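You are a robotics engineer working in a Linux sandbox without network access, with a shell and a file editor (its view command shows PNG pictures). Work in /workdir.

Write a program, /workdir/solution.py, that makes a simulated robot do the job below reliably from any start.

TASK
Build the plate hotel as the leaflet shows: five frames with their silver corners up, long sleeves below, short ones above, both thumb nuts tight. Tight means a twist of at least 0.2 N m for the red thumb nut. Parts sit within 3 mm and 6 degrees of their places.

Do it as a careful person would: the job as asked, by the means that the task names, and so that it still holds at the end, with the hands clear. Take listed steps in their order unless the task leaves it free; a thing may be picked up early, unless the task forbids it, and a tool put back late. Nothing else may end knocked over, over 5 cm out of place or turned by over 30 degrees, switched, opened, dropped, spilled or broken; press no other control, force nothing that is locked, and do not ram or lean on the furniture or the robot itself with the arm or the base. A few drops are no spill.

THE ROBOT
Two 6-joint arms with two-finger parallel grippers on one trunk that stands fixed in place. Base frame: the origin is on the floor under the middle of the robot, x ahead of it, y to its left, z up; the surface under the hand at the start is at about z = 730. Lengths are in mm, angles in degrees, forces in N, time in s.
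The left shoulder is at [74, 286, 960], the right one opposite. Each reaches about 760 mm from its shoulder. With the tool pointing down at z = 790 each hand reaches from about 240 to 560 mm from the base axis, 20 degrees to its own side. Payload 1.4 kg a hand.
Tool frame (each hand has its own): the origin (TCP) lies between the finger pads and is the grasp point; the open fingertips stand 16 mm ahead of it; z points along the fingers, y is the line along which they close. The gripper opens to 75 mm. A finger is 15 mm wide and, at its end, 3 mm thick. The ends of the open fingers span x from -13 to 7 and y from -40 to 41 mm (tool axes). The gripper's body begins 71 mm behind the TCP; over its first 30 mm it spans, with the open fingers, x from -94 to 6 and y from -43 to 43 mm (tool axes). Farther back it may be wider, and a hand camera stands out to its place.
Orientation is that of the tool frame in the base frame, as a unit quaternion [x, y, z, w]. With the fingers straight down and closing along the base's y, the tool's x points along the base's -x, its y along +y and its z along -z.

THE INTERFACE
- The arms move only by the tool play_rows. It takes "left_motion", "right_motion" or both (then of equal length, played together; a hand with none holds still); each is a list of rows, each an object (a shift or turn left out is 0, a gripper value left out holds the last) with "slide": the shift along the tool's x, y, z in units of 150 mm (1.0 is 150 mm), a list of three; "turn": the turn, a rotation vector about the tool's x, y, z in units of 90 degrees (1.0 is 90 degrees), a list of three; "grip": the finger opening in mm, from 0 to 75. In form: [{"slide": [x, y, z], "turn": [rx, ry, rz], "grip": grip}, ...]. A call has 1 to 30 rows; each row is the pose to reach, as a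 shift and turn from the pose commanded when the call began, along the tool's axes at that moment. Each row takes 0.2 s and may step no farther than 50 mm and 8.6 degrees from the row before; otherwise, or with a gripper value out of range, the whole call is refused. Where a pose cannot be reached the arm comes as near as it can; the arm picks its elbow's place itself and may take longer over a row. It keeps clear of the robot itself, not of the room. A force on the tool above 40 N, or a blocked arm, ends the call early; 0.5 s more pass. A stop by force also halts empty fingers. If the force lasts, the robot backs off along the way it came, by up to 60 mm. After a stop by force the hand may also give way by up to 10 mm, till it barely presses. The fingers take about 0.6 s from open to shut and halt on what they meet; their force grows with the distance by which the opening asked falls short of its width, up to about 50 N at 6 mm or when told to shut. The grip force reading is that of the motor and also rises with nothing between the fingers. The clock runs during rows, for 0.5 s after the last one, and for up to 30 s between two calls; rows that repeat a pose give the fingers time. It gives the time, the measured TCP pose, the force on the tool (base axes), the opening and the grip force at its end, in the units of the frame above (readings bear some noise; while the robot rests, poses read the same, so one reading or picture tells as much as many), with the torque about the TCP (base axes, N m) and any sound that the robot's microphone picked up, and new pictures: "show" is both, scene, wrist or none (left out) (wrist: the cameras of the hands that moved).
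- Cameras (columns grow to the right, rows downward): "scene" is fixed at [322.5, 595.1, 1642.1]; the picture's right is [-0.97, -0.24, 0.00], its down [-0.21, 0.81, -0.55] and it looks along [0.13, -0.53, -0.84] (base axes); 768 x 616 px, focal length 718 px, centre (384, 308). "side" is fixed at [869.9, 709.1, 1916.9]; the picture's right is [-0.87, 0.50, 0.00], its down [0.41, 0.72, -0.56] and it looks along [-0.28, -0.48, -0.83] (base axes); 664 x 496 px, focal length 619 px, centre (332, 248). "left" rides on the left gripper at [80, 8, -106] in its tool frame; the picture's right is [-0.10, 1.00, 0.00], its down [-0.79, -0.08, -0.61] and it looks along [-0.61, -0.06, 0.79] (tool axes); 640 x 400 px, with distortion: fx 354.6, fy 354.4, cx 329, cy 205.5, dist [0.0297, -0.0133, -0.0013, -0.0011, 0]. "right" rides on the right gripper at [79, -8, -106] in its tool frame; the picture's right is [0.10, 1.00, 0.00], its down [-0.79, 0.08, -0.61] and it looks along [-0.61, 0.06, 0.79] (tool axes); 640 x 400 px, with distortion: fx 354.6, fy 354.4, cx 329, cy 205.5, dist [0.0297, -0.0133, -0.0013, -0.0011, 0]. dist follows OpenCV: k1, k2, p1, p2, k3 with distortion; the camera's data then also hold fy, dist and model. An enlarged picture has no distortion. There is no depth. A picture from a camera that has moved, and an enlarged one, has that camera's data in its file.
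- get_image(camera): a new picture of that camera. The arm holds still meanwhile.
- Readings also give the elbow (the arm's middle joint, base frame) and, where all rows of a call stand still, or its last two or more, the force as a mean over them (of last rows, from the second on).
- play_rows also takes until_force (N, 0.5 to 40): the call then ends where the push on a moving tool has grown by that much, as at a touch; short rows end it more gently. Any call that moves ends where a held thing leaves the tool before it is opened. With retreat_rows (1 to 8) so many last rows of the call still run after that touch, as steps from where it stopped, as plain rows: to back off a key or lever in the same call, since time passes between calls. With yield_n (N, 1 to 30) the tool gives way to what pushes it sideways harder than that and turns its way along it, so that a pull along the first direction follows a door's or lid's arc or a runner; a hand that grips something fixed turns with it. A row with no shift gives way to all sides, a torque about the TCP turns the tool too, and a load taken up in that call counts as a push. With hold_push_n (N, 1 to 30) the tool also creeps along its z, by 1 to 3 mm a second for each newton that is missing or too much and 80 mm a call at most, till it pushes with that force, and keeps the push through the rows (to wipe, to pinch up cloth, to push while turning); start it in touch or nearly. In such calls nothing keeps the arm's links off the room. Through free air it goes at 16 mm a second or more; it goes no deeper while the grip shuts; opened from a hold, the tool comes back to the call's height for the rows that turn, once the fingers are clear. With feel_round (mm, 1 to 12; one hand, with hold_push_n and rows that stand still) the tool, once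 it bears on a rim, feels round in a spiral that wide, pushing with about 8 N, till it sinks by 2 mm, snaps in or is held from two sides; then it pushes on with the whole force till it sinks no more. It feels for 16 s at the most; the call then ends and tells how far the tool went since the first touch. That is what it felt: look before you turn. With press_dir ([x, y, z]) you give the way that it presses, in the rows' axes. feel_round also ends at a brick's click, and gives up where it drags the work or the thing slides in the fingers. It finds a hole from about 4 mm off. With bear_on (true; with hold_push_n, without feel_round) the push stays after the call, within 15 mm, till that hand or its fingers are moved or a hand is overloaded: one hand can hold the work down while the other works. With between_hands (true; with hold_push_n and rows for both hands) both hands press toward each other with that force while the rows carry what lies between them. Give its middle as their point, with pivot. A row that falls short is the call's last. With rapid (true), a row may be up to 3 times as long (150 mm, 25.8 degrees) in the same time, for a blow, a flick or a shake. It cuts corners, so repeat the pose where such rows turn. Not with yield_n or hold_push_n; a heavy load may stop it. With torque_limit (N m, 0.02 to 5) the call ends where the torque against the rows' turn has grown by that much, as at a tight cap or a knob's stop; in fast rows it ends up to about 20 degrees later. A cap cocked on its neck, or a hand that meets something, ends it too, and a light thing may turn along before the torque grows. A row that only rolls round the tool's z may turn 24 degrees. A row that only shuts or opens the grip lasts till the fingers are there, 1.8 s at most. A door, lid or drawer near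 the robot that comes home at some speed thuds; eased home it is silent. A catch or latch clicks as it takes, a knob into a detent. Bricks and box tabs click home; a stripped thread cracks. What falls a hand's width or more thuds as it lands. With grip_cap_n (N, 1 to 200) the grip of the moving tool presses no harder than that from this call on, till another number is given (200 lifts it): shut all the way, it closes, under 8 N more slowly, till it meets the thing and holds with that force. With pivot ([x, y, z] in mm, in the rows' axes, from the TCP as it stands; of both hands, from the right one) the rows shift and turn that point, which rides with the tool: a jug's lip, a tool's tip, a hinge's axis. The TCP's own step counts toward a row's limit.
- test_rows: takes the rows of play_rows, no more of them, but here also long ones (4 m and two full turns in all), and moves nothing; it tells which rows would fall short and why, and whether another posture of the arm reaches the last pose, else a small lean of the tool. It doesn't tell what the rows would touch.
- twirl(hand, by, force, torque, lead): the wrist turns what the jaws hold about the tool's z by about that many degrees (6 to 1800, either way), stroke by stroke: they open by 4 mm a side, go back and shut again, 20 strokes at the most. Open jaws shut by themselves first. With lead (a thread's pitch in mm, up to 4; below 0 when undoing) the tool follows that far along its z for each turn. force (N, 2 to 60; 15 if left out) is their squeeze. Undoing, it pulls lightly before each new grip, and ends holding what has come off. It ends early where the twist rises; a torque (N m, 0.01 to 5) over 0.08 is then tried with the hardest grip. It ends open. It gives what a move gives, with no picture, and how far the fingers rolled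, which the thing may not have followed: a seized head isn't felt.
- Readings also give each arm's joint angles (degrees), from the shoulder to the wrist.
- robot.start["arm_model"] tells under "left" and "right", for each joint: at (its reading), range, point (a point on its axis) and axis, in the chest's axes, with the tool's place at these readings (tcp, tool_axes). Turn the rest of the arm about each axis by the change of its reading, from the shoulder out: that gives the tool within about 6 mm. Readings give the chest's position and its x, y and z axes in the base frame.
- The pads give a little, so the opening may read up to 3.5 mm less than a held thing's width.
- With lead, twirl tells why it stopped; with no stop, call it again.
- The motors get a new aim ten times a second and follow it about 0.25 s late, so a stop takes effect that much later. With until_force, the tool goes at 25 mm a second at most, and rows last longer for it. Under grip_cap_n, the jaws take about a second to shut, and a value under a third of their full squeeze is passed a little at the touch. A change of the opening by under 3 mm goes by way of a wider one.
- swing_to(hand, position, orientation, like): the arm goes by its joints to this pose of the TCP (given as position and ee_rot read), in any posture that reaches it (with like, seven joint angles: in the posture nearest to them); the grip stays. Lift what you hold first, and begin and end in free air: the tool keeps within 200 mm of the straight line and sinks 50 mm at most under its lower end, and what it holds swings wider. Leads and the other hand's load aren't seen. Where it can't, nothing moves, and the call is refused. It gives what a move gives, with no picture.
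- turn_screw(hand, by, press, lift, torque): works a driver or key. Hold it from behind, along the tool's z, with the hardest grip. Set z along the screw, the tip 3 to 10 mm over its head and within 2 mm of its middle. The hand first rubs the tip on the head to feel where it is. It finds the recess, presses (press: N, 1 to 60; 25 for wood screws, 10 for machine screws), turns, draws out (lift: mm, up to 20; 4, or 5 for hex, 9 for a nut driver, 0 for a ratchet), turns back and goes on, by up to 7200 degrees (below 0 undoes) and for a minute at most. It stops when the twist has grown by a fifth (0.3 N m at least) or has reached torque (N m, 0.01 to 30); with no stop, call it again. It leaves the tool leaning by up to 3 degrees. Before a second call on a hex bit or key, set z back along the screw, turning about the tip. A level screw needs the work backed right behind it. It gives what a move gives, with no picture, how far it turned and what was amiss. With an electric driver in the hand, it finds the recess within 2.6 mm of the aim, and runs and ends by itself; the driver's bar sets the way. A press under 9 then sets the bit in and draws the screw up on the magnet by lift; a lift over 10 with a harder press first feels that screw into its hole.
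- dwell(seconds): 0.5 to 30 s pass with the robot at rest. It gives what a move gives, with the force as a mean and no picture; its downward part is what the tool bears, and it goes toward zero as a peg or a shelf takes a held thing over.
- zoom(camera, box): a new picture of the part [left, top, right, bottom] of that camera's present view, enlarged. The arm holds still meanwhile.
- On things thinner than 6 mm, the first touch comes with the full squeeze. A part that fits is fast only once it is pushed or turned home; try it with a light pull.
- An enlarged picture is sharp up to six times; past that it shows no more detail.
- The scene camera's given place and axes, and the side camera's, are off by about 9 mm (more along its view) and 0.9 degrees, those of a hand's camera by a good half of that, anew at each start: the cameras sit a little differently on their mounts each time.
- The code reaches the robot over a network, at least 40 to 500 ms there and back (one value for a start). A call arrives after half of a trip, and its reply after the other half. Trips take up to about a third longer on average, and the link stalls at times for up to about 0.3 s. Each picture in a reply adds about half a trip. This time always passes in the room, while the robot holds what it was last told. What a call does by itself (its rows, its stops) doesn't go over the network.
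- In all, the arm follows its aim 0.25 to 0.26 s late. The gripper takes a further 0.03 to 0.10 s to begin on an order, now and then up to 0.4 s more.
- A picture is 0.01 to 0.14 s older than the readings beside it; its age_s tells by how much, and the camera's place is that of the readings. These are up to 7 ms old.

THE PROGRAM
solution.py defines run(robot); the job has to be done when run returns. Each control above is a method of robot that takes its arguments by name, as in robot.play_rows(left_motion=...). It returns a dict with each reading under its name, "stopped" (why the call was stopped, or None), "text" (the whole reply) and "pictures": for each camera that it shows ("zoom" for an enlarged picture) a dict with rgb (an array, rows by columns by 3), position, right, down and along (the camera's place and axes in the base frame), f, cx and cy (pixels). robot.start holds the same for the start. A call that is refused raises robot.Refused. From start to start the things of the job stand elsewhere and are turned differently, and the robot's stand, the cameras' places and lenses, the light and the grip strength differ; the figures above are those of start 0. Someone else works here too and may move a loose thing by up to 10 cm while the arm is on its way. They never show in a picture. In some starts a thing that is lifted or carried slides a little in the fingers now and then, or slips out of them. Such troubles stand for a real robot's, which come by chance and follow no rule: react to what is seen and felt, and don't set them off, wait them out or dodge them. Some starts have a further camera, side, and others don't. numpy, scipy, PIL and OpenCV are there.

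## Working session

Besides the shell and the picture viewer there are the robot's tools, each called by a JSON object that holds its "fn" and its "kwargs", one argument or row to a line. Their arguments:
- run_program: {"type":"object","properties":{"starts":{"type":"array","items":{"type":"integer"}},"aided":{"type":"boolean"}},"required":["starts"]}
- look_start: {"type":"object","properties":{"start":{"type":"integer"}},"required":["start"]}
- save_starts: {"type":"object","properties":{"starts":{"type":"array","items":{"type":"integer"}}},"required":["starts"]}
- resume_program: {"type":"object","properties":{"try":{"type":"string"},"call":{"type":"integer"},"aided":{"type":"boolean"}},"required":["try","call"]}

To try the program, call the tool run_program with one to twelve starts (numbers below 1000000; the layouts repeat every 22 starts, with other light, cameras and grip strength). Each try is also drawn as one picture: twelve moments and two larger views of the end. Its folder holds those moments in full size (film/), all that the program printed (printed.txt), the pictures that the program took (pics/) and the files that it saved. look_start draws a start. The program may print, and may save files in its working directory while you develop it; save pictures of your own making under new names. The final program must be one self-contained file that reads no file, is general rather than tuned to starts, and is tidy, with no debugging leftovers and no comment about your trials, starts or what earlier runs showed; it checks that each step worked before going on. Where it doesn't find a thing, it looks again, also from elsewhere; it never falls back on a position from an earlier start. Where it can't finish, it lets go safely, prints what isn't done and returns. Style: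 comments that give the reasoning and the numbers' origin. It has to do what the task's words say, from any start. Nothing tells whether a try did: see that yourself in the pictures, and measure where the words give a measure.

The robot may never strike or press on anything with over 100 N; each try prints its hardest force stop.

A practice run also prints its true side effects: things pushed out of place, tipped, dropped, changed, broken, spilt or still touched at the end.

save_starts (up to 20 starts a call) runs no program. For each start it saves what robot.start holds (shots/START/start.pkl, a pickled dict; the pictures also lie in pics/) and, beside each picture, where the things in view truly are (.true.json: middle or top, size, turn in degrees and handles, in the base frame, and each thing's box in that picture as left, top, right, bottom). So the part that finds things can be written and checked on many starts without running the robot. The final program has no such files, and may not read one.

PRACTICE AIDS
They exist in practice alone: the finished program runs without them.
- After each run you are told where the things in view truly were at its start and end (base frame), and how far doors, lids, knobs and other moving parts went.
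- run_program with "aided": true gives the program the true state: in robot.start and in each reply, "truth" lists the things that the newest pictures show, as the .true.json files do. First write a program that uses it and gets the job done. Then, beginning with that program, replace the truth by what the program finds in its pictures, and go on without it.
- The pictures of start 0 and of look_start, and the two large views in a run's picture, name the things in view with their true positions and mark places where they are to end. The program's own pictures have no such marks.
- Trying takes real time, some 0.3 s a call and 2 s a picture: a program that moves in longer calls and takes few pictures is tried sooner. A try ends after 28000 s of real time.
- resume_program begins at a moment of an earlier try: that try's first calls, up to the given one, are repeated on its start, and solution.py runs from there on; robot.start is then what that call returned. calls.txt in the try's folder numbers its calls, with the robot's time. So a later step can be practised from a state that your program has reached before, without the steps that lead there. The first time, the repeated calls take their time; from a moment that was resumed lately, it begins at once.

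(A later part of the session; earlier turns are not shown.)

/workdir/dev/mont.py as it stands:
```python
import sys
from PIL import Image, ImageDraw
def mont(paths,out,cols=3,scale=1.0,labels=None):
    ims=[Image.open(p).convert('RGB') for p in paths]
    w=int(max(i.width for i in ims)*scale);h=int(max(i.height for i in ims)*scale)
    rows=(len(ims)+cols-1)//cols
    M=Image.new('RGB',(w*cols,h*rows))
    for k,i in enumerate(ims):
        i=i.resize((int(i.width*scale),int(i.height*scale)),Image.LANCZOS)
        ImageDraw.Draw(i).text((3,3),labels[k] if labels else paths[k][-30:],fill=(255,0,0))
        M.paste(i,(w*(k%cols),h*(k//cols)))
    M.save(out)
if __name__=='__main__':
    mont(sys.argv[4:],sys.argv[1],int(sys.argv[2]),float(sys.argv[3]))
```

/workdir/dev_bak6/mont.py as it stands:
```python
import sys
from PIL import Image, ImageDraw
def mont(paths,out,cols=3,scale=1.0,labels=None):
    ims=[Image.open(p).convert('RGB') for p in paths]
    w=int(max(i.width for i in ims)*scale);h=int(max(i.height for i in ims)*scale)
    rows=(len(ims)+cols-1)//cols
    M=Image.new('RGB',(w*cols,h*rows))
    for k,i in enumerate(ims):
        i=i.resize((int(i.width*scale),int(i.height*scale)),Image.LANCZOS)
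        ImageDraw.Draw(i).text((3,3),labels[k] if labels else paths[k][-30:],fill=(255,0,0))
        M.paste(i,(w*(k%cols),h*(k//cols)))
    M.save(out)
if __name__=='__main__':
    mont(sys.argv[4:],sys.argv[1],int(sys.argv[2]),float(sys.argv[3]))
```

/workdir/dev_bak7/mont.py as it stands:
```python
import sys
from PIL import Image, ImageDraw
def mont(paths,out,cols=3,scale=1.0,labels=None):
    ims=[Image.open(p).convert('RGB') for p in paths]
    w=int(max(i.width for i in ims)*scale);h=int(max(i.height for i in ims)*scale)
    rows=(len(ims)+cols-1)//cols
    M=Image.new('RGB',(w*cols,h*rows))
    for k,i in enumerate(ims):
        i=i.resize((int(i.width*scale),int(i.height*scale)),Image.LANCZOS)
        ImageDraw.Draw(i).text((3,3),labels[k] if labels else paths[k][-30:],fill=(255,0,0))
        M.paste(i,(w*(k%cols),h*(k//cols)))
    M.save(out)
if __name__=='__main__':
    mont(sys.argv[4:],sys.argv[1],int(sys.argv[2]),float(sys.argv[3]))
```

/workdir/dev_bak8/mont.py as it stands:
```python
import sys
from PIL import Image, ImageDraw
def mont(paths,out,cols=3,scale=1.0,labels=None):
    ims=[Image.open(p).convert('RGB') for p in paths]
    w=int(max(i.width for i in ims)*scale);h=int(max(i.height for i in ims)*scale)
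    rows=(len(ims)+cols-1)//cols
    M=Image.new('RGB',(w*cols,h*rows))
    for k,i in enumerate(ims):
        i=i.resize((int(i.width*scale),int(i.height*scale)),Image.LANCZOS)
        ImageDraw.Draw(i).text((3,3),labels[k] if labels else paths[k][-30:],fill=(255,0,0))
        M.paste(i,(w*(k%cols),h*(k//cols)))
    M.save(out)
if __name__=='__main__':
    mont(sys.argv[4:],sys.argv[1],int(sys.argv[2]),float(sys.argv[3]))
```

```bash
cd /workdir; cat dev/m7.py
```

```text
# ---------------------------------------------------------------- the job

# The leaflet's order, from the base up.
ORDER = ['frame', 'long', 'long'] * 2 + ['frame', 'short', 'short'] * 2 + ['frame', 'nut', 'nut']
NAMES = {'plate': 'peg plate', 'base': 'base', 'frame': 'frame', 'long': 'long sleeve', 'short': 'short sleeve', 'nut': 'thumb nut'}
# In kg, from how far the arms sag under them.
MASS = {'frame': .25, 'long': .02, 'short': .01, 'nut': .01}
# The force in N with which each hand has to pull for the base to slide, from how far the arms lag.
DRAG = 4.5
# The rods' pitch in mm, and how high a nut's foot is when its thread first bites; both were measured on the kit.
THREAD, BITE = 1.25, ROD_TOP - 5
# The twist in N m at which a nut counts as tight: the 0.2 that is asked for, and the reading's noise on top.
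TIGHT = .28
# So many steps may pass without a part being fitted; a mishap counts four.
PATIENCE = 32
# Pad place, azimuth and tilt for the left hand: out of the other's way, and places to look over the table from.
PARKED = (310, 310, 1010), 0, 8
LOOKOUTS = [((400, 250, 900), 10, 5), ((420, 200, 1010), -35, 10), ((380, 330, 860), 25, 15), ((280, 170, 980), -60, -5),
            ((500, 300, 960), 0, 15), ((300, 380, 930), 50, -10), ((560, 200, 930), -60, 25), ((290, 200, 880), -85, 5)]


class Job(Rig):
    def __init__(self, robot):
        super().__init__(robot)
        if hasattr(self, 'tight'): return  # DEV
        self.tight, self.hold, self.searched = set(), None, False

    # -- looking

    def survey(self, camera, view=None):
        view = view or self.look(camera)
        if camera in SIGN and self.world.held(camera) is None:
            self.world.see_fingers(view)
        seen = self.world.survey(view)
        show(self, view)  # DEV
        return seen

    def posture(self, side, place):
        (x, y, z), azimuth, tilt = place
        return ik(side, tool([x, y * SIGN[side], z], azimuth * SIGN[side] * DEG, tilt * DEG))[0]

    def park(self, *sides):
        for side in sides:
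            self.travel(side, self.posture(side, PARKED))

    def look_from(self, side, place):
        q = self.posture(side, place)
        if self.world.clearance(balls(side, q[None], 75), arm=OTHER[side])[0] > 25:
            self.travel(side, q, grip=75)
            self.survey(side)

    def get_ready(self):
        """Find the parts.  Seeing the same ones from several postures also shows how each arm's readings err."""
        world = self.world
        if world.parts: return resumed(self)  # DEV
        for side in SIGN:
            world.see_fingers(self.views[side])
        for camera in sorted(self.views, key=lambda name: name in SIGN):
            world.survey(self.views[camera])
            show(self, self.views[camera])  # DEV
        self.park(*SIGN)
        for side in SIGN:
            for place in LOOKOUTS[:4]:
                self.look_from(side, place)
            self.park(side)
        for camera in self.views:
            self.survey(camera)

    def search(self, kind):
        """Look for what is missing: on the rods, where a part may have slipped on, then all over the table."""
        world = self.world
        for side in world.due()[:1 if kind == 'frame' else 2] if kind in world.fallen else ():
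            if kind in world.missing():
                self.find_on_rod(Part(kind), side, BITE if kind == 'nut' else world.top(side))
        for place, side in product(LOOKOUTS, SIGN):
            if world.missing():
                self.look_from(side, place)
            for camera in set(self.views) - set(SIGN) if world.missing() else ():
                self.survey(camera)
        self.searched = True

    # -- taking and setting down

    def take(self, hold):
        """Pick a part up, and measure how it sits in the hand."""
        world, part, side, grasp, self.hold = self.world, hold.part, hold.side, hold.grasp, hold
        say('take', part.kind, side, hold.stance[:3, 3], 'cost', hold.cost, 'tilt', np.arccos(-(hold.stance @ grasp.coming)[2, 2]) / DEG, 'width', grasp.width, 'pitch', pitch_of(hold.stance))  # DEV
        self.park(OTHER[side])
        self.travel(side, ik(side, shifted(hold.pose, HOVER * UP))[0], grip=grasp.opening)
        world.loosen(part, 3, .3, 3, .3)
        view = self.look(side)
        if part not in self.survey(side, view):
            world.forget(part)
            raise Mishap('the %s is not where it was' % NAMES[part.kind])
        if part.kind in ('frame', 'nut') and world.turned_over(view, part):
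            raise Mishap('the %s lies the other way up' % NAMES[part.kind])
        stance = min(world.stances(part, side), key=lambda T: norm(norm((T - hold.stance)[:3, :3])))
        if norm(stance[:3, 3] - hold.stance[:3, 3]) > 12 or abs(stance - hold.stance)[:3, :3].max() > .2:
            raise Mishap('the %s has been moved' % NAMES[part.kind])
        hold.stance, T = stance, stance @ grasp.coming
        self.go(side, shifted(T, 9 * UP), 20)
        self.go(side, T, 5)
        # A finger that touches a standing sleeve 4 mm before the other would tip it over.
        if self.trim(side, T, [PAD], 1.2, 3, (.8, .8, .8)) > 3.5:
            raise Mishap('the fingers do not get round the %s' % NAMES[part.kind])
        if not self.shut([side], grasp.width):
            say('  shut', self.arms[side].opening)  # DEV
            raise Mishap('the fingers missed the %s' % NAMES[part.kind])
        say('  shut', self.arms[side].opening, self.reply[side + '_gripper_force'])  # DEV
        # The fingers centre the part between them; along their pads it stays where it stood.
        off = (apply(inv(world.where(side)), apply(T, PAD)) - PAD) * [1, 0, 1]
        world.put(part, world.where(side) @ pose(off) @ inv(grasp.held), self.unsure(part, 1), side)
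        self.arms[side].load = MASS[part.kind] * GRAVITY, part.rest[:3, 3]
        self.go(side, shifted(world.where(side), 15 * UP), 8)
        self.go(side, shifted(T, HOVER * UP), 20)
        self.check_hold(side, grasp.width)

    @staticmethod
    def unsure(part, times):
        """Doubt about a held part's pose.  A frame is held by one end, so a small turn moves its middle."""
        return np.array([2.5, 2.5, 1.5, 2] if part.kind == 'frame' else [1.2, 1.2, 2, 2]) * times

    def check_hold(self, side, width):
        """Look at a held part.  It may have slid, so the search is wider than the doubt about it."""
        world, part = self.world, self.world.held(side)
        view = self.look(side)
        world.loosen(part, *self.unsure(part, .5))
        if self.grips(side, width) and not world.see(view, part).taken:
            world.loosen(part, *self.unsure(part, 3))
            if not world.see(view, part).taken:
                show(self, view)  # DEV
                raise Mishap('the %s is not seen in the hand' % NAMES[part.kind])
        show(self, view)  # DEV
        if not self.grips(side, width):
            raise Mishap('the %s has slipped out' % NAMES[part.kind])
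        return view

    def placing(self, side, T):
        """The tool pose that has the held part at T."""
        return T @ inv(self.world.where(self.world.held(side))) @ self.world.where(side)

    def let_go(self, side, opening, T, doubt, holder=None):
        part = self.world.held(side)
        self.arms[side].load = NO_LOAD
        self.grip([side], opening)
        self.world.put(part, T, doubt, holder)

    def set_down(self, side, T, opening):
        self.travel(side, ik(side, self.placing(side, shifted(T, HOVER * UP)))[0])
        self.go(side, self.placing(side, shifted(T, 7 * UP)), 18)
        self.go(side, self.placing(side, shifted(T, -1.5 * UP)), 3, free=False)
        self.let_go(side, opening, T, (4, .3, 4, .3))
        self.rise(side, HOVER, 18)
        self.survey(side)

    def fetch(self, part, sides, keep):
        """Put a part where it is out of the way and easy to take; what hinders that goes first."""
        world = self.world
        for _ in range(3):
            holds = world.fetching(part)
            if not holds or not holds[0].blockers:
                break
            part, sides, keep = holds[0].blockers[0], SIGN, keep + [(Cloud(holds[0].cloud), np.eye(4))]
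        # A nut that has fallen over is first stood up, by quarter turns, for whichever hand.
        sides = SIGN if part.kind == 'nut' and world.where(part)[2, 2] < .7 else sides
        for pitch in (0, 90, 270):
            tried = set()
            for hold in holds:
                if not hold.blockers and hold.can_rest(pitch) and (hold.side, hold.grasp) not in tried and len(tried) < 8:
                    tried.add((hold.side, hold.grasp))
                    T = world.spot(hold, pitch, sides, keep)
                    if T is not None:
                        say('fetch to', T[:3, 3], yaw_of(T) / DEG, pitch)  # DEV
                        self.take(hold)
                        return self.set_down(hold.side, T, hold.grasp.opening)
        raise Mishap('a %s cannot be fetched' % NAMES[part.kind])

    def drag(self, way, hauls):
        """Slide the base to its working place by its rods.  At over 2 kg it is too heavy to lift at full reach."""
        world, base = self.world, self.world.base()
        say('drag', way[0, :3, 3], yaw_of(way[0]) / DEG, way[-1, :3, 3], yaw_of(way[-1]) / DEG, [(h.pad, round(h.tilt / DEG), round(h.aside / DEG)) for h in hauls])  # DEV
        for haul in hauls:
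            self.travel(haul.side, ik(haul.side, haul.poses(way[0], 45))[0], grip=40)
            world.loosen(base, 2, 0, 1)
            self.survey(haul.side)
        now = world.where(world.base())
        if abs(now - way[0])[:3, 3].max() > 8 or abs(wrap(yaw_of(now) - yaw_of(way[0]))) > .1:
            raise Mishap('the base has been moved')
        self.together({haul.side: haul.poses(now[None]) for haul in hauls}, 12)
        if not self.shut(SIGN, 2 * ROD_RADIUS, 30):
            raise Mishap('the fingers missed a rod')
        # The arms are soft, so each is led by the force that its rod takes, and each leg starts from where they got to.
        for goal in way[[2, 4, 6, 8, 8]]:
            turn = wrap(yaw_of(goal) - yaw_of(now))
            moves = [((goal - now) @ haul.pad)[:3] for haul in hauls]
            if norm(moves).max() > 7:
                for haul, move in zip(hauls, moves):
                    self.arms[haul.side].load = -DRAG * move / norm(moves).max(), PAD
                self.together({haul.side: haul.poses(sweep(now, goal, turn)[1:]) for haul in hauls}, 9, free=False)
                a, b = (apply(world.where(haul.side), PALM) for haul in sorted(hauls, key=lambda haul: haul.pad[0]))
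                now = flat(*(a + b)[:2] / 2, np.arctan2(*(b - a)[1::-1]))
                world.put(base, now, (5, .1, 3, .05))
                say('  dragged', (goal - now)[:3, 3], wrap(yaw_of(goal) - yaw_of(now)) / DEG, a, b)  # DEV
        for arm in self.arms.values():
            arm.load = NO_LOAD
        self.together({haul.side: haul.poses(now[None]) for haul in hauls}, 9, free=False)
        self.grip(SIGN, 40)
        self.together({haul.side: haul.poses(now[None], 45) for haul in hauls}, 15)
        for side in SIGN:
            self.survey(side)

    # -- threading

    def measure_at_rod(self, side, width, points):
        """Measure the held part against the rods, from its own hand and, across that, from the other.

        Tells whether the other hand's enlarged picture showed the part with a rod."""
        world, part, base, other = self.world, self.world.held(side), self.world.base(), OTHER[side]
        served = SIGN if part.kind == 'frame' else [side]
        # A rod is thin and may be mistaken for the gap beside it, so what is stacked right under it goes first.
        cues = [base] + list(dict.fromkeys(p for s in SIGN for p in world.threaded(s)[-1:]))
        rod = lambda s: world.see_rod(view, base, world.end(s), max(world.top(s), ROD_TOP - 70)).taken
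        world.loosen(base, .7, 0, .3)
        view = self.check_hold(side, width)
        for cue in cues:
            world.see(view, cue, .7)
        rod(side)
        show(self, view, 'rod')  # DEV
        view = self.look(other)
        for cue in cues + [part]:
            world.see(view, cue, .7)
        show(self, view, 'obs')  # DEV
        view = self.zoom(other, points, 15)
        seen, rods = world.see(view, part).taken, [rod(s) for s in served]
        show(self, view, 'zoom')  # DEV
        return seen and any(rods)

    def drop_on(self, side, holes, tips):
        """Lower the held part so that its holes take the rods' tips.  Tells whether they did."""
        world, part = self.world, self.world.held(side)
        off = lambda: apply(world.where(part), holes) - tips
        # A part that has missed stops on a tip, or 3 mm lower on the thread's shoulder.  A nut drops only 5 mm in all.
        wanted, enough = (4, 2.7) if part.kind == 'nut' else (6.5, 6)
        self.sink(side, off()[:, 2].max() + (7 if part.kind == 'nut' else 11))
        for hole in np.resize(holes, (2 * len(holes), 3)):
            say('   sank', off().ravel(), self.arms[side].lag() / DEG)  # DEV
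            if off()[:, 2].max() > -wanted:
                self.jiggle(side, apply(inv(world.where(side)) @ world.where(part), hole))
        say('  sunk', off().ravel(), self.arms[side].lag() / DEG)  # DEV
        return off()[:, 2].max() < -enough and norm(off()[:, :2]).max() < 7

    def thread(self, side, grasp):
        """Put the held part on its rod, or a frame on both, and follow it down as far as the hand can."""
        world, part, other = self.world, self.world.held(side), OTHER[side]
        kind, holes = part.kind, np.array([(SPAN, 0, 0), (-SPAN, 0, 0)] if part.kind == 'frame' else [(0., 0, 0)])
        held = lambda: inv(world.where(part)) @ world.where(side)
        cost, azimuth = world.threading(kind, side, held(), grasp.width)
        if cost == np.inf:
            raise Mishap('the %s sits badly in the hand' % NAMES[kind])
        at = lambda foot: world.seat(kind, side, foot, azimuth) @ held()
        tips = lambda: apply(world.seat(kind, side, ROD_TOP, azimuth), holes)
        points = np.concatenate([tips() + h * UP for h in (-30, -10, 8)] + [
            apply(world.seat(kind, side, ROD_TOP + 7, azimuth), part.shape.marks)])

        def lined_up():
            """Measure and trim in turn.  The chamfers catch a rod from 2.5 mm off; half of that is left for the measuring."""
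            for _ in range(4):
                if not self.measure_at_rod(side, grasp.width, points):
                    return False
                before = apply(world.where(part), holes)
                left = self.trim(side, at(ROD_TOP + 7), apply(inv(held()), holes), .8, 4, (1, 1, .2))
                say('  left', left, 'moved', norm(apply(world.where(part), holes) - before).max())  # DEV
                if left < 1.3 and norm(apply(world.where(part), holes) - before).max() < 6:
                    break
            return left < 2.5

        self.travel(side, ik(side, at(ROD_TOP + 24))[0])
        for _ in range(4):
            self.travel(other, world.viewpoint(other, points, ik(side, at(ROD_TOP + 7))[0]), grip=75)
            self.go(side, at(ROD_TOP + 8), 8)
            if lined_up() and self.drop_on(side, holes, tips()):
                break
            self.rise(side, 18 + (tips() - apply(world.where(part), holes))[:, 2].max(), 8)
            self.take_charge(side)
            world.distrust(other)
        else:
            raise Mishap('the %s does not go on its rod' % NAMES[kind])
        opening, grip, seat = grasp.width + 14, held(), world.top(side)
        if kind == 'nut':
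            # A first turn, with a light push, starts the thread, so that the nut can't wobble when it is let go.
            turned = np.clip(world.stroke(side, grip)[1], azimuth - 60 * DEG, azimuth)
            self.park(other)
            self.shut([side], grasp.width, 20)
            self.turn(side, grip, BITE - 2, azimuth, turned, free=False)
            self.let_go(side, opening, world.seat(kind, side, BITE), (.4, 1.5, .2, .3), world.base())
            self.turn(side, grip, BITE, turned, azimuth)
            return self.rise(side, 25, 15)
        foot = world.depth(side, grip, kind, azimuth, opening)
        self.go(side, at(foot), 12, free=False)
        say('  down to', foot, 'seat', seat, world.where(part)[2, 3] - TABLE, self.arms[side].strain() / DEG)  # DEV
        self.let_go(side, opening, world.seat(kind, side, seat), (.4, .3, .2, .3), world.base())
        self.go(side, world.seat(kind, side, ROD_TOP + 12, azimuth) @ grip, 20, free=False)
        if self.find_on_rod(part, side, seat) is None:
            raise Mishap('the %s is not seen on its seat' % NAMES[kind])

    def find_on_rod(self, part, side, foot):
        """Look for a part on a side's rod with its foot about so high.  Gives the height found, or None and loses it."""
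        world = self.world
        world.put(part, world.seat(part.kind, side, foot), (.4, 1.5, .2, .3), world.base())
        for camera in (OTHER[side], side):
            points = apply(world.where(part), part.shape.marks)
            self.travel(camera, world.viewpoint(camera, points, world.joints(OTHER[camera])), grip=75)
            world.loosen(world.base(), 1, 0, .5)
            view = self.look(camera)
            world.see(view, world.base())
            seen = world.see(view, part, .55).taken
            show(self, view, 'confirm')  # DEV
            if seen:
                say('  found at', world.where(part)[2, 3] - TABLE, foot)  # DEV
                return world.where(part)[2, 3] - TABLE
            world.distrust(camera)
        world.lose(part)
        return None

    # -- the nuts

    def turn(self, side, held, foot, a, b, **options):
        """Swing a hand round its rod from one azimuth to another, as if it held a nut with its foot so high."""
        azimuths = np.linspace(a, b, int(abs(b - a) / (7.5 * DEG)) + 2)[1:]
        self.follow({side: ik(side, self.world.seat('nut', side, foot, azimuths) @ held)[0]}, **options)

    def screw(self, nut, side):
        """Turn a nut down stroke by stroke, till the twist on it is high enough.

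        twirl would need the tool upright over the rod, which is out of reach."""
        world, seat, width = self.world, self.world.top(side) - nut.shape.height, 2 * nut.shape.radius
        held = max((holding((0, 0, 13.5), 0, tilt * DEG) for tilt in (30, 38, 22, 46)),
                   key=lambda held: round(np.ptp(world.stroke(side, held)), 3))
        first, last = world.stroke(side, held)
        if first - last < 30 * DEG:
            raise Mishap('the %s hand has no room to turn its nut' % side)
        here = middle = (first + last) / 2
        foot = max(world.where(nut)[2, 3] - TABLE, seat)
        say('screw', side, first / DEG, last / DEG, foot, np.arccos(-held[2, 2]) / DEG)  # DEV
        hover = lambda: self.travel(side, ik(side, world.seat('nut', side, foot + 28, middle) @ held)[0], grip=width + 15)
        self.park(OTHER[side])
        hover()
        world.loosen(world.base(), 1, 0, .5)
        view = self.look(side)
        self.survey(side, view)
        if not world.see(view, nut).taken:
            if self.find_on_rod(nut, side, foot) is None:
                raise Mishap('the thumb nut is not on its rod')
            self.park(OTHER[side])
            hover()
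        show(self, view, 'nut')  # DEV
        foot = max(world.where(nut)[2, 3] - TABLE, seat)
        self.go(side, world.seat('nut', side, foot, middle) @ held, 10)

        def swing(azimuth, **options):
            nonlocal here
            self.turn(side, held, foot, here, azimuth, **options)
            here = azimuth
            return self.reply[side + '_wrist_torque'][2]

        def stroke(azimuths, squeeze, limit):
            """Grip, turn piece by piece till the twist passes the limit, and let go.  Gives the twist; None if the pads slid."""
            nonlocal foot
            swing(azimuths[0])
            if not self.shut([side], width, squeeze):
                raise Mishap('the fingers missed the thumb nut')
            axis = lambda: (world.where(side) @ inv(held))[:2, 3]
            gripped = axis()
            for azimuth in azimuths[1:]:
                twist = swing(azimuth, free=False) - zero
                # Pads that slide round a fast nut roll the hand aside, and off the nut after some 10 mm.
                slid = norm(axis() - gripped) > 5.5
                say('  turned', foot, azimuth / DEG, self.arms[side].opening, self.reply[side + '_gripper_force'], axis() - gripped, untwist(inv(world.seat('nut', side, foot, here)) @ world.where(side) @ inv(held))[:3], 'twist', twist, zero, nut_truth(self, side) if len(azimuths) > 2 else '')  # DEV
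                if twist > limit or slid:
                    break
            # The pads give and creep, so the nut follows only nine tenths of a stroke.
            foot = max(foot - .9 * THREAD * (azimuths[0] - here) / (2 * np.pi), seat)
            world.put(nut, world.seat('nut', side, foot), (.3, 1, 0, .3), world.base())
            self.grip([side], width + 15)
            return None if slid and twist < limit else twist

        # The joints' friction shows in the torque that is read, so a stroke with open fingers gives its zero.
        short = middle + np.linspace(15, -15, 4) * DEG
        zero = np.mean([swing(azimuth) for azimuth in short][1:])
        # Long strokes with a light grip run the nut down; within two turns of the seat they feel for it every 28 degrees.
        for _ in range(int(3 * np.pi * (foot + 1 - seat) / THREAD / (first - last))):
            near = foot < seat + 2 * THREAD
            twist = stroke(np.linspace(first, last, 2 + near * int((first - last) / (28 * DEG))), 20, TIGHT / 2)
            if near and (twist is None or twist > TIGHT / 2):
                break
        # Short firm ones tighten it.  The pads slip at 0.012 N m for each newton, so the thread can't be stripped.
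        twists = [0]
        while min(twists[-2:]) < TIGHT:
            if len(twists) > 15:
                raise Mishap('the thumb nut does not get tight')
            twists.append(stroke(short, 38 + len(twists), TIGHT) or 0)
        swing(middle)
        self.rise(side, 30, 15)
        found = self.find_on_rod(nut, side, seat)
        if found is None or found > seat + 2.5:
            raise Mishap('the thumb nut is not seen down on the frame')
        self.tight.add(side)

    # -- the whole

    def step(self):
        """Do the next thing: tighten a nut, look for what is missing, make room, move the base, fetch a part or fit one."""
        world, self.hold = self.world, None
        self.survey('scene')
        for side in SIGN:
            # Rows are shifts from the last command, so an error in that would stay; each step starts afresh.
            self.arms[side].astray = True
            for part in world.threaded(side):
                if part.kind == 'nut' and side not in self.tight:
                    return self.screw(part, side)
        kind = ORDER[len(world.stack())]
        lacking = [NAMES[needed] for needed in (*SINGLE, kind) if not world.loose(needed)]
        if world.missing() and not self.searched:
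            return self.search(kind)
        if lacking:
            raise Mishap('no %s is to be found' % lacking[0])
        way, hauls, chores = world.station()
        keep = [(YARD, T) for T in (way[::2] if hauls else way[:1])]
        if chores:
            return self.fetch(chores[0], SIGN, keep)
        if hauls:
            return self.drag(way, hauls)
        best = {(part, side): world.best_hold(part, side) for part in world.loose(kind) for side in SIGN}
        # Of parts that come in pairs, each arm takes first what the other could not use.
        worth = lambda part, side: (min(best[part, side][0], 200) + norm(world.middle(part) - root(side)) / 50
                                    - (kind != 'frame') * min(best[part, OTHER[side]][0], 200) / 3)
        part, side = min(product(world.loose(kind), world.due()), key=lambda pair: worth(*pair))
        hold = best[part, side][1]
        if hold is None:
            return self.fetch(part, [side], keep)
        if hold.blockers:
            return self.fetch(hold.blockers[0], SIGN, keep + [(Cloud(hold.cloud), np.eye(4))])
        self.take(hold)
        self.thread(side, hold.grasp)

    def recover(self):
        """Get both hands free and empty: a part that is still held goes back to where it was taken."""
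        world = self.world
        for side, arm in self.arms.items():
            if world.held(side) and arm.opening < 9:
                world.lose(world.held(side))
            if not world.held(side):
                arm.load = NO_LOAD
            self.take_charge(side)
            if not world.held(side) and arm.opening < 50:
                self.grip([side], arm.opening + 18)
        for side, arm in self.arms.items():
            part = world.held(side)
            if part:
                skin = spread(part.shape.skin, world.where(part)[None])
                low = TABLE + ROD_TOP + 15 - skin[..., 2].min()
                if low > 0 and gap(skin, TOWER, world.where(world.base()))[0] < 1:
                    self.rise(side, low, 12)
                self.set_down(side, self.hold.stance, arm.opening + 18)
        self.park(*SIGN)

    def attempt(self, action):
        """Whether an action went without a mishap."""
        try:
            action()
            return True
        except (Mishap, self.robot.Refused) as mishap:
            print('At %.0f s: %s.' % (self.reply['t'], mishap))
            say('MISHAP', mishap)  # DEV
            self.world.failed_holds += [self.hold] if self.hold and action == self.step else []
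            self.searched = False
            return False

    def lower(self, side):
        """Bring what a hand holds straight down till it rests on something."""
        world = self.world
        part = world.held(side)
        height = apply(world.where(part), part.shape.skin)[:, 2].min() - TABLE
        self.go(side, shifted(world.where(side), -height * UP), 10, free=False, until_force=15)

    def build(self):
        progress = lambda: len(self.world.stack()) + len(self.tight)
        fine, patience = self.attempt(self.get_ready), PATIENCE
        while len(self.tight) < 2 and patience > 0:
            keep_state(self, fine)  # DEV
            before = progress()
            fine = self.attempt(self.step if fine else self.recover)
            patience -= 1 if fine else 4
            if progress() > before:
                patience, self.world.failed_views = PATIENCE, []
        if not self.attempt(self.recover):
            for side in SIGN:
                if self.world.held(side):
                    self.attempt(lambda: self.lower(side))
                    self.attempt(lambda: self.grip([side], 75))
                    self.world.lose(self.world.held(side))
            self.attempt(self.recover)

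    def report(self):
        undone = ['%s (part %d of %d) not fitted' % (NAMES[kind], i + 1, len(ORDER))
                  for i, kind in enumerate(ORDER) if i >= len(self.world.stack())]
        undone += ['%s thumb nut not tight' % side for side in SIGN if side not in self.tight]
        print('Not done: %s.' % '; '.join(undone) if undone else 'The plate hotel is built and both thumb nuts are tight.')


def run(robot):
    job = Job(counted(robot))  # DEV
    try:  # DEV
        job.build()  # DEV
        job.report()  # DEV
    except SystemExit:  # DEV
        pass  # DEV
    finally:  # DEV
        finish(job)  # DEV
    return  # DEV
    job = Job(robot)
    job.build()
    job.report()
```

```bash
cd /workdir; cat dev/dbg.py; cat dev/dry.py; cat dev/st.py; cat mk.sh; cat dev/ed.py
```

```text
import pickle,time,os
np.set_printoptions(precision=2,suppress=True,linewidth=220,legacy='1.25')
LOG=[];NPIC=[0];FITS=[];TRUTH=[];NOW=[0];T0=time.process_time()
OUT=[None]
def say(*a):
    if OUT[0] is None: OUT[0]=open('say.txt','w')
    print('%6.1f'%NOW[0],*[round(float(x),2) if isinstance(x,(float,np.floating)) else x for x in a],file=OUT[0],flush=True)
def log(rig):
    NOW[0]=rig.reply['t']
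    LOG.append(dict(t=rig.reply['t'],stopped=rig.reply['stopped'],**{s:dict(q=a.q,cmd=a.command,way=a.way,lead=a.lead(a.q),open=a.opening,load=a.load,moved=a.moved,F=rig.reply[s+'_ft_force'],M=rig.reply[s+'_wrist_torque']) for s,a in rig.arms.items()}))
    txt=rig.reply['text']
    for w in ('thud','crack','click','short','Sound','sound'):
        if w in txt: say('  TEXT',txt[max(0,txt.find(w)-60):txt.find(w)+140].replace('\n',' | '));break
def finish(job):
    pickle.dump(LOG,open('log.pkl','wb'));say('END cpu',time.process_time()-T0);print('stack',len(job.world.stack()),'tight',job.tight,'t',job.reply['t'])
KIND={'hotel base':'base','plate frame':'frame','long sleeve':'long','short sleeve':'short','red thumb nut':'nut'}
HALFH={'base':107,'frame':9,'long':20,'short':12,'nut':8,'plate':3}
def show(rig,view,name=''):
    B=rig.world
    txt=' '.join('%s%s%.2f/%.2f'%('rod' if isinstance(f,RodFit) else p.kind[:2],'' if f.taken else '!',f.good,f.share) for p,f in FITS if f.share>.15 and (name or p.holder in SIGN or not f.taken))
    draw(B,view,view.camera+name)
    if TRUTH and (name or view.camera in SIGN):
        for k,e,t in compare(B,TRUTH,True)[0]:
            if e is not None and (k=='base' or t['centre'][2]>775): txt+=' |%s %s'%(k,e)
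    say('    pic',NPIC[0],view.camera,name,txt)
def draw(B,view,name=None,hulls=False,save=True):
    im=cv2.resize((255*(view.rgb/255.)**.7).astype(np.uint8),None,fx=2,fy=2,interpolation=cv2.INTER_CUBIC)
    if hulls: im[cv2.resize(np.uint8(np.isfinite(B.depths(view,[]))),None,fx=2,fy=2)>0,0]=200
    for p,f in FITS:
        if not hasattr(f,'trace'): continue
        uv=f.trace.uv if hasattr(f,'rod') else view.px(apply(f.T,f.trace.X))
        for u,m in zip(uv,f.met): cv2.circle(im,tuple(int(v) for v in (u*2+.5)*16),16,((0,255,0) if f.taken else (255,160,0)) if m else (255,0,0),-1,cv2.LINE_AA,4)
        cv2.putText(im,'%s %.2f/%.2f'%(p.kind[:2],f.good,f.share),tuple(int(v) for v in uv.mean(0)*2+[12,-12]),0,.5,(255,0,255),1,cv2.LINE_AA)
    FITS.clear()
    if save: NPIC[0]+=1;cv2.imwrite('d%03d_%s.jpg'%(NPIC[0],name or view.camera),im[...,::-1],[cv2.IMWRITE_JPEG_QUALITY,75])
    return im
def compare(B,truth,held=False):
    """match parts to truth; returns text"""
    out=[];left=[p for p in B.parts if not held or p.kind=='base' or p.holder in SIGN]
    for t in truth:
        k=KIND.get(t['name']);L=[p for p in left if p.kind==k]
        d=lambda p:apply(B.where(p),[0,0,HALFH[k]])-t['centre']
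        p=min(L,key=lambda p:norm(d(p))) if L else None
        if p is None or norm(d(p))>(15 if held else 40): out.append((k,None,t));continue
        left.remove(p);T=B.where(p)
        out.append((k,np.r_[d(p),wrap(yaw_of(T)/DEG-t['yaw'],180) if k in('frame','base') else np.arccos(abs(T[2,2]))/DEG-t['tilt']],t))
    return out,[p for p in left if p.kind!='plate']

import sys,types,copy
CALLS=[0]
class counted:
    def __init__(s,r): s.r=r
    def __getattr__(s,n):
        v=getattr(s.r,n)
        if n in('start','Refused'): return v
        def f(**k):
            CALLS[0]+=1;return v(**k)
        return f
def nut_truth(job,side):
    if not TRUTH or not os.path.exists('/workdir/dev/nuttruth'): return ''
    r=job.robot.get_image(camera=side);t=[t for t in r.get('truth') or [] if 'nut' in t['name'] and t['centre'][2]>900]
    return [(x['centre'][2],x['yaw']) for x in t]
def my_start(): return os.getcwd().split('start')[-1].split('_')[0]
def as_module():
    m=types.ModuleType('sol');m.__dict__.update(globals());sys.modules['sol']=m
    for c in list(globals().values()):
        if isinstance(c,type) and c.__name__ in('Arm','Planner','Part','View','Slab','Barrel','Hold','Grasp'): c.__module__='sol'
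def keep_state(job,fine):
    if job.robot.__class__.__name__!='counted': return
    as_module();d={k:v for k,v in vars(job).items() if k not in('robot','reply')}
    d['views']={k:copy.copy(v) for k,v in job.views.items()}
    for v in d['views'].values(): v.rgb,v.mixes=None,{}
    say('STATE',CALLS[0],len(job.world.stack()),fine)
    pickle.dump((d,CALLS[0],fine),open('state_%d.pkl'%CALLS[0],'wb'))
    if os.path.exists('/workdir/dev/stop') or os.path.exists('stop'): raise SystemExit
def restore(job):
    if not job.reply['t']>0: return False
    as_module();d,CALLS[0],job.was_fine=pickle.load(open(dict(l.split() for l in open('/workdir/dev/resume.txt'))[my_start()],'rb'));vars(job).update(d)
    job.note(job.reply);NOW[0]=job.reply['t']
    for p in job.world.parts: p.shape=SHAPES[p.kind]
    return True
def resumed(job):
    f='/workdir/dev/hook_%s.py'%my_start()
    if os.path.exists(f): exec(open(f).read(),globals());hook(job)
    if not job.was_fine: job.recover()
"""offline dry run: perfect arms, perfect belief"""
from env import *
import io,contextlib
g=build('m1','m2','m3','m5','m6','m4','m7','dbg');globals().update(g)
from lay import layout
g['show']=lambda *a:None
PLATE=[(409,30),(410,30),(410,30),(360,-70),(460,-20),(409,30),(360,30),(409,30),(410,30),(310,30),(409,-20),(360,-20),(409,30),(410,-70),(409,30),(409,30),(410,30),(360,-20),(360,30),(409,-70),(409,-20),(310,30)]
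class F: taken=True
class Dry(Job):
    def __init__(s,n,seed=0):
        st=start(n)
        class R: start=st;Refused=KeyboardInterrupt
        super().__init__(R);w=s.world;s.rows=0;s.ev=[];s.worst=99;w.turned_over=lambda *a:False;s.tw=0
        w.see=w.see_rod=lambda *a,**k:F;w.see_fingers=lambda v:F;w.survey=lambda v:list(w.parts);w.slack=lambda side,q:0*q
        w.put(Part('plate'),flat(*PLATE[n%22],np.pi/2),(0,));rng=np.random.default_rng(seed)
        L=layout(n%22);mv=rng.integers(len(L)) if seed else -1
        for i,t in enumerate(L):
            k=KIND[t['name']];c=np.array(t['centre'],float)
            R_=about(2,t['yaw']*DEG)
            if t['tilt']>45: R_=about(2,LY[n%22]*DEG)@about(1,np.pi/2)
            if k=='nut' and NUT: rng2=np.random.default_rng(n+i+NUT[0]);pit=rng2.choice([90,180]);R_=about(2,rng2.uniform(0,7))@about(1,pit*DEG);c[2]+=5.6*(pit==90);s.ev.append('[nut%d]'%pit)
            p=Part(k);w.put(p,pose(c-R_[:,2]*HALFH[k],R_),(0,))
            if i==mv: moved=p
        s.ready=False
        if seed:
            for _ in range(200):
                a=rng.uniform(0,7);T=shifted(w.where(moved),rng.uniform(50,100)*np.array([np.cos(a),np.sin(a),0]));T[2,3]-=w.floor(w.middle(moved))-TABLE if moved.kind!='base' else 0
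                if w.on_table(apply(T,moved.shape.skin),15).all() and all(gap(spread(moved.shape.skin,T[None]),TOWER if o.kind=='base' else o.shape,w.where(o))[0]>12 and (moved.kind!='base' or gap(spread(o.shape.skin,w.where(o)[None]),TOWER,T)[0]>12) for o in w.parts if o is not moved) and min(bearing(x,T[:3,3])[0] for x in SIGN)<max(690,min(bearing(x,w.where(moved)[:3,3])[0] for x in SIGN)):
                    w.put(moved,T,(0,));s.ev.append('[%s>%d,%d]'%(moved.kind,*T[:2,3]));break
    def get_ready(s):
        s.park(*SIGN)
        for side in SIGN:
            for place in LOOKOUTS: s.look_from(side,place)
            s.park(side)
    def attempt(s,a):
        ok=super().attempt(a)
        if not ok:
            s.ev.append('!')
            if s.ev.count('!')>4: raise SystemExit
        return ok
    def turn(s,side,held,foot,a,b,**o):
        super().turn(side,held,foot,a,b,**o);s.reply={**s.reply,side+'_wrist_torque':[0,0,.4*(s.arms[side].opening<30 and foot<202.1)]}
    def screw(s,nut,side): s.width=27.2;super().screw(nut,side)
    def take_charge(s,side): s.arms[side].astray=False
    def look(s,c): return s.views[c]
    def zoom(s,c,*a): return s.views[c]
    def follow(s,paths,grip=None,free=True,**o):
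        for side,p in paths.items():
            p=np.array(p);s.rows+=len(p)+4
            if (p<LOW).any() or (p>HIGH).any(): say('LIMIT',side,(p.min(0)/DEG,p.max(0)/DEG));s.ev.append('LIMIT')
            s.arms[side].q=s.arms[side].command=p[-1]
            if grip is not None: s.arms[side].opening=grip
        NOW[0]=s.rows*.2
    def grip(s,sides,opening,**o):
        for side in sides: s.arms[side].opening=opening or s.width
    def jiggle(s,*a): pass
    def nudge(s,side,step): s.arms[side].q=s.arms[side].q+step
    def take(s,h): s.width=h.grasp.width;s.ev.append('%s%s%d'%(h.side[0].upper(),h.part.kind[0],round(np.arccos(-(h.stance@h.grasp.coming)[2,2])/DEG)));super().take(h)
    def set_down(s,*a): s.ev[-1]='('+s.ev[-1]+')';super().set_down(*a)
    def drag(s,way,h): T=way[-1];s.width=8;s.ev.append('BASE%d,%d,%d@%d,%d'%(*T[:2,3],yaw_of(T)/DEG,h[0].pad[2],h[1].pad[2]));super().drag(way,h)
NUT=[int(os.environ['NUT'])] if 'NUT' in os.environ else []
LY={0:0,1:0,6:0,12:0}
def lying_yaws():
    for n in LY:
        s=start(n+22 if n==12 else n);arms={k:Arm(k,s) for k in SIGN};B=World(arms);V={k:View(k,p) for k,p in s['pictures'].items()}
        for k in SIGN: B.mounts[k]=inv(arms[k].read_pose)@V[k].given;B.see_fingers(V[k])
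        for k in ('scene','side','left','right'):
            if k in V: B.survey(V[k])
        print(n,[(p.kind,np.arctan2(*B.where(p)[1::-1,2])/DEG) for p in B.parts if abs(B.where(p)[2,2])<.7])
if __name__=='__main__':
    if sys.argv[1]=='y': lying_yaws();sys.exit()
    for a in sys.argv[1:]:
        n,seed=(list(map(int,a.split(':')))+[0])[:2];g['OUT'][0]=open('/tmp/dry_%s.txt'%a,'w');t0=time.time();j=Dry(n,seed);buf=io.StringIO()
        try:
            with contextlib.redirect_stdout(buf): j.build()
        except SystemExit: pass
        print(a,'OK' if len(j.tight)==2 else 'FAIL',' '.join(set(l.split(':')[1] for l in buf.getvalue().splitlines())),'%ds cpu%d'%(j.rows*.2,time.time()-t0),' '.join(j.ev),flush=True)
"""load a saved state: from st import *; job=state(run,t)"""
from env import *
import types,re
g=build('m1','m2','m3','m5','m6','m4','m7','dbg');globals().update(g)
m=types.ModuleType('sol');m.__dict__.update(g);sys.modules['sol']=m
def state(run,t):
    L=[l.split() for l in open('/workdir/runs/%s/say.txt'%run) if 'STATE' in l and float(l.split()[0])<=t]
    d=pickle.load(open('/workdir/runs/%s/state_%s.pkl'%(run,L[-1][2]),'rb'))[0]
    for p in d['world'].parts: p.shape=SHAPES[p.kind]
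    return types.SimpleNamespace(**d)
def logat(run,t): return min(pickle.load(open('/workdir/runs/%s/log.pkl'%run,'rb')),key=lambda e:abs(e['t']-t))
def near(run,t,side):
    j=state(run,t);w=j.world;a=logat(run,t)[side];w.arms[side].q=a['q'];q=w.joints(side);c=balls(side,q[None],a['open'])
    print('pad',apply(fk(side,q),PAD),'tilt',np.arccos(-fk(side,q)[2,2])/DEG,'room',w.room_gap(c),'lowest',(c[0,:,2]-c[0,:,3]).min())
    for p in w.parts:
        s,T=w.solid(p);d=s.distance(apply(inv(T),c[0,:,:3]))-c[0,:,3]
        if d.min()<25: print('  ',p.kind,T[:3,3],round(d.min(),1),'ball',d.argmin(),c[0,d.argmin()])
    return j
#!/bin/bash
cd /workdir/dev; for n in "$@"; do cat $n.py; done > ../solution.py; python3 -m py_compile ../solution.py; date
def sub(f,*pairs):
    s=open('/workdir/dev/'+f).read()
    for a,b in zip(pairs[::2],pairs[1::2]):
        assert s.count(a)==1,(f,s.count(a),a)
        s=s.replace(a,b)
    open('/workdir/dev/'+f,'w').write(s)
def between(f,a,b,new):
    s=open('/workdir/dev/'+f).read()
    assert s.count(a)==1,(f,s.count(a),a)
    i=s.index(a);j=s.index(b,i+1) if b else len(s)
    open('/workdir/dev/'+f,'w').write(s[:i]+new+s[j:])
```

```bash
cd /workdir; d=runs/021_start15; grep -n "nut\|MISHAP" $d/say.txt | head -60 | cut -c1-250; rm -f /tmp/m.png; python3 dev/mont.py /tmp/m.png 2 0.6 $d/d175_* $d/d179_* $d/d183_* $d/d191_*
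```

```text
126: 247.7 MISHAP the frame is not seen in the hand
457: 773.5 take nut right [ 465.65 -252.12  729.79] cost 2.4 tilt 38.0 width 27.2 pitch 0
459: 782.9   way up nut 0.66 0.47
463: 792.9     pic 160 right  nu1.00/0.63 |base [ 8.93 -0.31  0.1  -0.43] |nut [ 6.88 -1.17  0.37  0.12]
464: 801.1     pic 161 right  nu0.94/0.63 |base [ 8.93 -0.31  0.1  -0.43] |nut [ 7.5  -2.56  1.85  1.05]
465: 801.1     pic 162 right rod sh!0.00/0.17 rod1.00/1.00 |base [ 9.2  -0.74  0.1  -0.36] |nut [ 7.3  -2.18  1.83  1.05]
466: 801.1     pic 163 left obs nu!0.00/0.35 |base [ 9.2  -0.74  0.1  -0.36] |nut [ 7.3  -2.18  1.83  1.05]
467: 801.1     pic 164 left zoom nu0.85/0.56 rod1.00/1.00 |base [ 8.88 -1.03  0.11 -0.46] |nut [ 8.22 -1.64  2.33  0.83]
477: 821.5     pic 167 right nut nu0.87/1.00 |base [ 9.87 -0.83  0.11 -0.51]
511:1065.8 take nut left [ 471.03 -107.44  729.39] cost 4.65 tilt 38.0 width 27.2 pitch 0
513:1075.6   way up nut 0.7 0.5
517:1084.9     pic 171 left  nu1.00/0.62 |base [ 9.6  -2.06  0.1  -0.43] |nut [ 9.23 -3.61  1.49 -0.75]
518:1095.2     pic 172 left  nu1.00/0.64 |base [ 9.6  -2.06  0.1  -0.43] |nut [10.66 -1.06 -0.26 -0.57]
519:1095.2     pic 173 left rod rod1.00/1.00 |base [ 9.83 -1.6   0.1  -0.54] |nut [10.49 -1.37 -0.29 -0.55]
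520:1095.2     pic 174 right obs sh0.95/0.53 nu!0.00/0.40 |base [ 8.98 -1.17  0.1  -0.15] |nut [10.42 -1.49 -0.33 -0.54]
521:1095.2     pic 175 right zoom nu0.88/0.49 rod!0.00/1.00 |base [ 9.51 -1.55  0.1  -0.39] |nut [ 8.38 -0.49  0.39 -0.02]
522:1102.3     pic 176 left  nu1.00/0.60 |base [ 9.54 -1.58  0.1  -0.4 ] |nut [ 8.8  -0.78  0.58 -0.24]
523:1102.3     pic 177 left rod rod1.00/1.00 |base [ 9.66 -1.3   0.1  -0.43] |nut [ 8.79 -0.82  0.59 -0.24]
524:1102.3     pic 178 right obs nu!0.00/0.22 |base [ 9.66 -1.3   0.1  -0.43] |nut [ 8.79 -0.82  0.59 -0.24]
525:1102.3     pic 179 right zoom nu0.96/0.60 rod!0.00/1.00 |base [ 9.54 -1.13  0.1  -0.38] |nut [ 8.39 -0.52  1.05 -0.07]
526:1109.7     pic 180 left  nu1.00/0.60 |base [ 9.56 -1.15  0.1  -0.39] |nut [ 8.03 -0.22  1.01  0.62]
527:1109.7     pic 181 left rod rod1.00/1.00 |base [ 9.65 -0.95  0.1  -0.42] |nut [ 8.02 -0.24  1.01  0.62]
528:1109.7     pic 182 right obs nu!0.00/0.28 |base [ 9.65 -0.95  0.1  -0.42] |nut [ 8.02 -0.24  1.01  0.62]
529:1109.7     pic 183 right zoom nu1.00/0.33 rod!0.00/1.00 |base [ 9.74 -1.3   0.1  -0.44] |nut [ 8.66 -0.9   1.34  0.71]
530:1116.8     pic 184 left  nu0.97/0.60 |base [ 9.76 -1.3   0.1  -0.45] |nut [ 9.36 -1.18  0.95  0.5 ]
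531:1116.8     pic 185 left rod rod1.00/1.00 |base [ 9.71 -1.4   0.1  -0.44] |nut [ 9.36 -1.17  0.95  0.5 ]
532:1116.8     pic 186 right obs nu!0.00/0.30 |base [ 9.71 -1.4   0.1  -0.44] |nut [ 9.36 -1.17  0.95  0.5 ]
533:1116.8     pic 187 right zoom nu0.94/0.44 rod1.00/1.00 |base [ 9.06 -1.01  0.1  -0.24] |nut [ 9.4  -1.22  1.11  0.64]
538:1119.9     pic 188 left  nu1.00/0.60 |base [ 9.09 -1.02  0.1  -0.25] |nut [ 9.22 -1.29  0.69  0.18]
539:1119.9     pic 189 left rod rod1.00/1.00 |base [ 9.02 -1.15  0.1  -0.23] |nut [ 9.22 -1.28  0.69  0.18]
540:1119.9     pic 190 right obs nu0.96/0.30 |base [ 8.99 -1.14  0.1  -0.23] |nut [ 9.38 -1.35  0.82  0.16]
541:1119.9     pic 191 right zoom nu0.92/0.46 rod!0.00/1.00 |base [ 9.04 -1.13  0.1  -0.24] |nut [ 9.24 -1.2   0.99  0.16]
542:1122.2 MISHAP the thumb nut does not go on its rod
544:1122.2 MISHAP there is no clear way for the left arm
546:1122.2 MISHAP there is no clear way for the left arm
548:1122.2 MISHAP there is no clear way for the left arm
550:1122.2 MISHAP there is no clear way for the left arm
552:1122.2 MISHAP there is no clear way for the left arm
554:1122.2 MISHAP there is no clear way for the left arm
556:1122.2 MISHAP there is no clear way for the left arm
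557:1122.2 MISHAP there is no clear way for the left arm
558:1151.3 MISHAP stopped in row 7 (left hand): the force on the tool changed by as much as was asked; the commanded pose now lies on the row's line, as far along as the tool got
```

View /tmp/m.png

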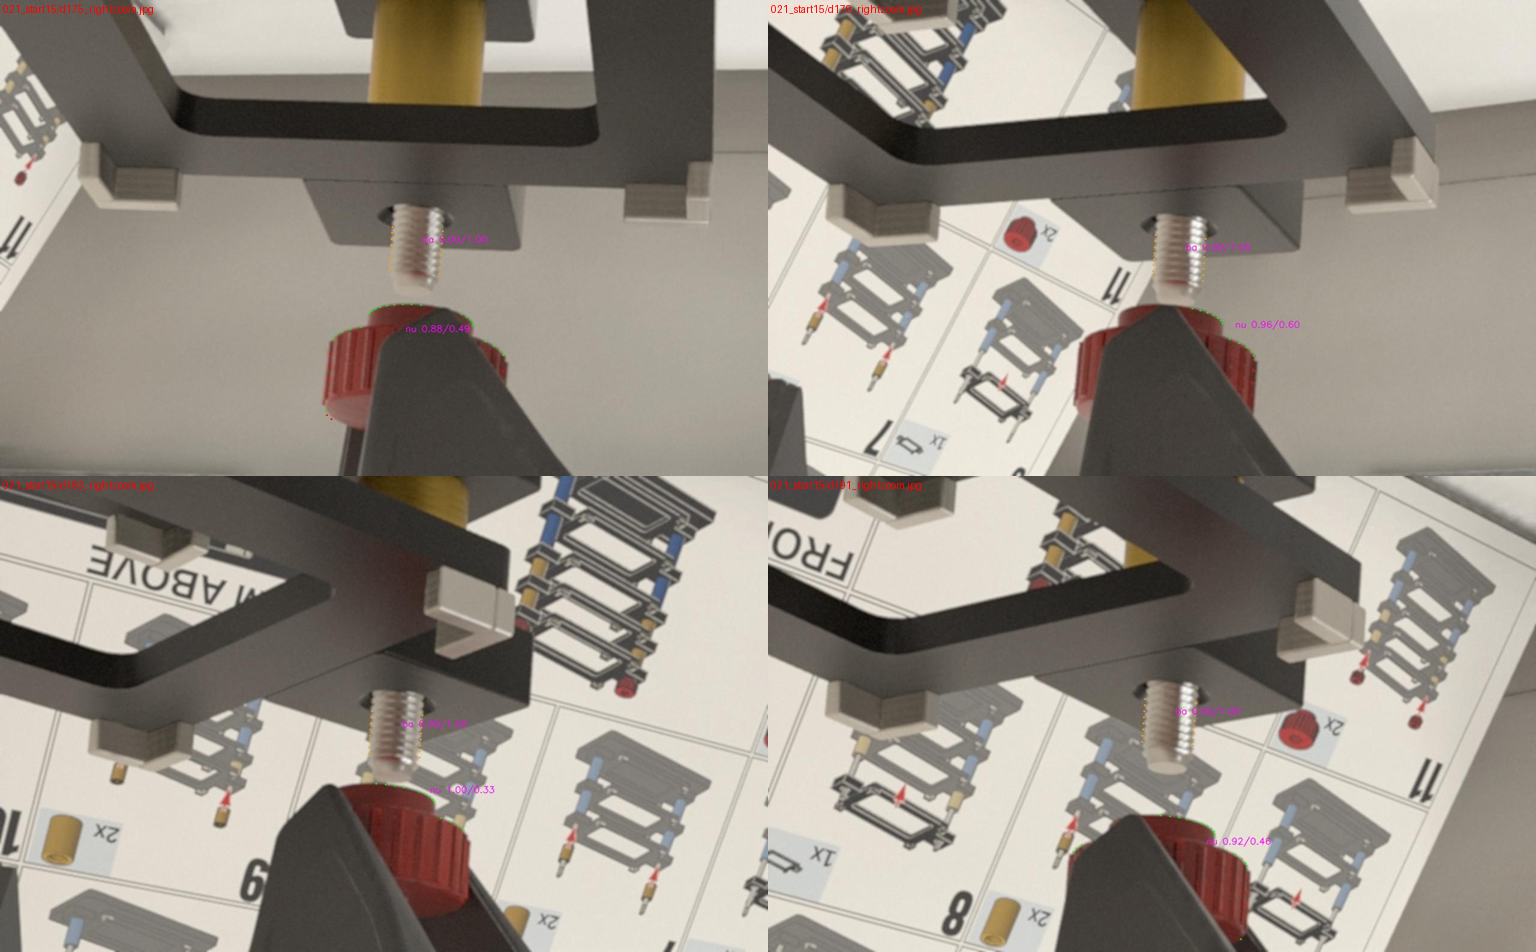

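```bash
cd /workdir; grep END runs/021_*/say.txt; for d in runs/021_*; do echo $d $(wc -l < $d/calls.txt) $(ls $d/pics | wc -l) $(stat -c %y $d/d001* | cut -c12-19) $(stat -c %y $d/log.pkl | cut -c12-19); done; grep -h MISHAP runs/021_*/say.txt | cut -c8-90 | sort | uniq -c | sort -rn; df -h /workdir | tail -1; du -sh runs
```

```text
runs/021_start0/say.txt:1460.3 END cpu 79.05
runs/021_start1/say.txt:1473.2 END cpu 84.61
runs/021_start12/say.txt:1729.5 END cpu 82.26
runs/021_start13/say.txt: 706.6 END cpu 66.71
runs/021_start15/say.txt:1160.3 END cpu 87.72
runs/021_start16/say.txt:1793.0 END cpu 80.51
runs/021_start3/say.txt: 834.0 END cpu 72.27
runs/021_start4/say.txt:1627.9 END cpu 465.27
runs/021_start6/say.txt:1443.0 END cpu 80.24
runs/021_start8/say.txt:1591.0 END cpu 81.59
runs/021_start0 836 408 09:38:39 10:27:46
runs/021_start1 895 420 09:40:14 10:29:13
runs/021_start12 973 516 09:38:40 10:39:00
runs/021_start13 458 250 09:38:40 09:55:26
runs/021_start15 715 354 09:38:40 10:15:09
runs/021_start16 890 456 09:39:25 10:39:49
runs/021_start3 548 294 09:39:21 09:58:24
runs/021_start4 1038 1178 09:40:06 10:24:38
runs/021_start6 870 440 09:39:26 10:28:26
runs/021_start8 996 504 09:39:17 10:38:48
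     10 MISHAP the fingers do not get round the frame
      8 MISHAP there is no clear way for the left arm
      8 MISHAP the frame is not where it was
      7 MISHAP a frame cannot be fetched
      3 MISHAP the fingers missed the thumb nut
      3 MISHAP stopped in row 18 (right hand): the force on the tool passed its limit at 40
      2 MISHAP the thumb nut does not get tight
      2 MISHAP stopped in row 6 (right hand): the held thing left the tool; the commanded p
      1 MISHAP the thumb nut does not go on its rod
      1 MISHAP the short sleeve is not where it was
      1 MISHAP the right arm is held up
      1 MISHAP the frame is not seen on its seat
      1 MISHAP the frame is not seen in the hand
      1 MISHAP the frame has slipped out
      1 MISHAP stopped in row 7 (left hand): the force on the tool changed by as much as wa
      1 MISHAP stopped in row 5 (right hand): the held thing left the tool; the commanded p
      1 MISHAP stopped in row 19 (right hand): the arm was blocked; the commanded pose is n
/dev/vda        252G  4.3G   77G   6% /
2.5G	runs
```

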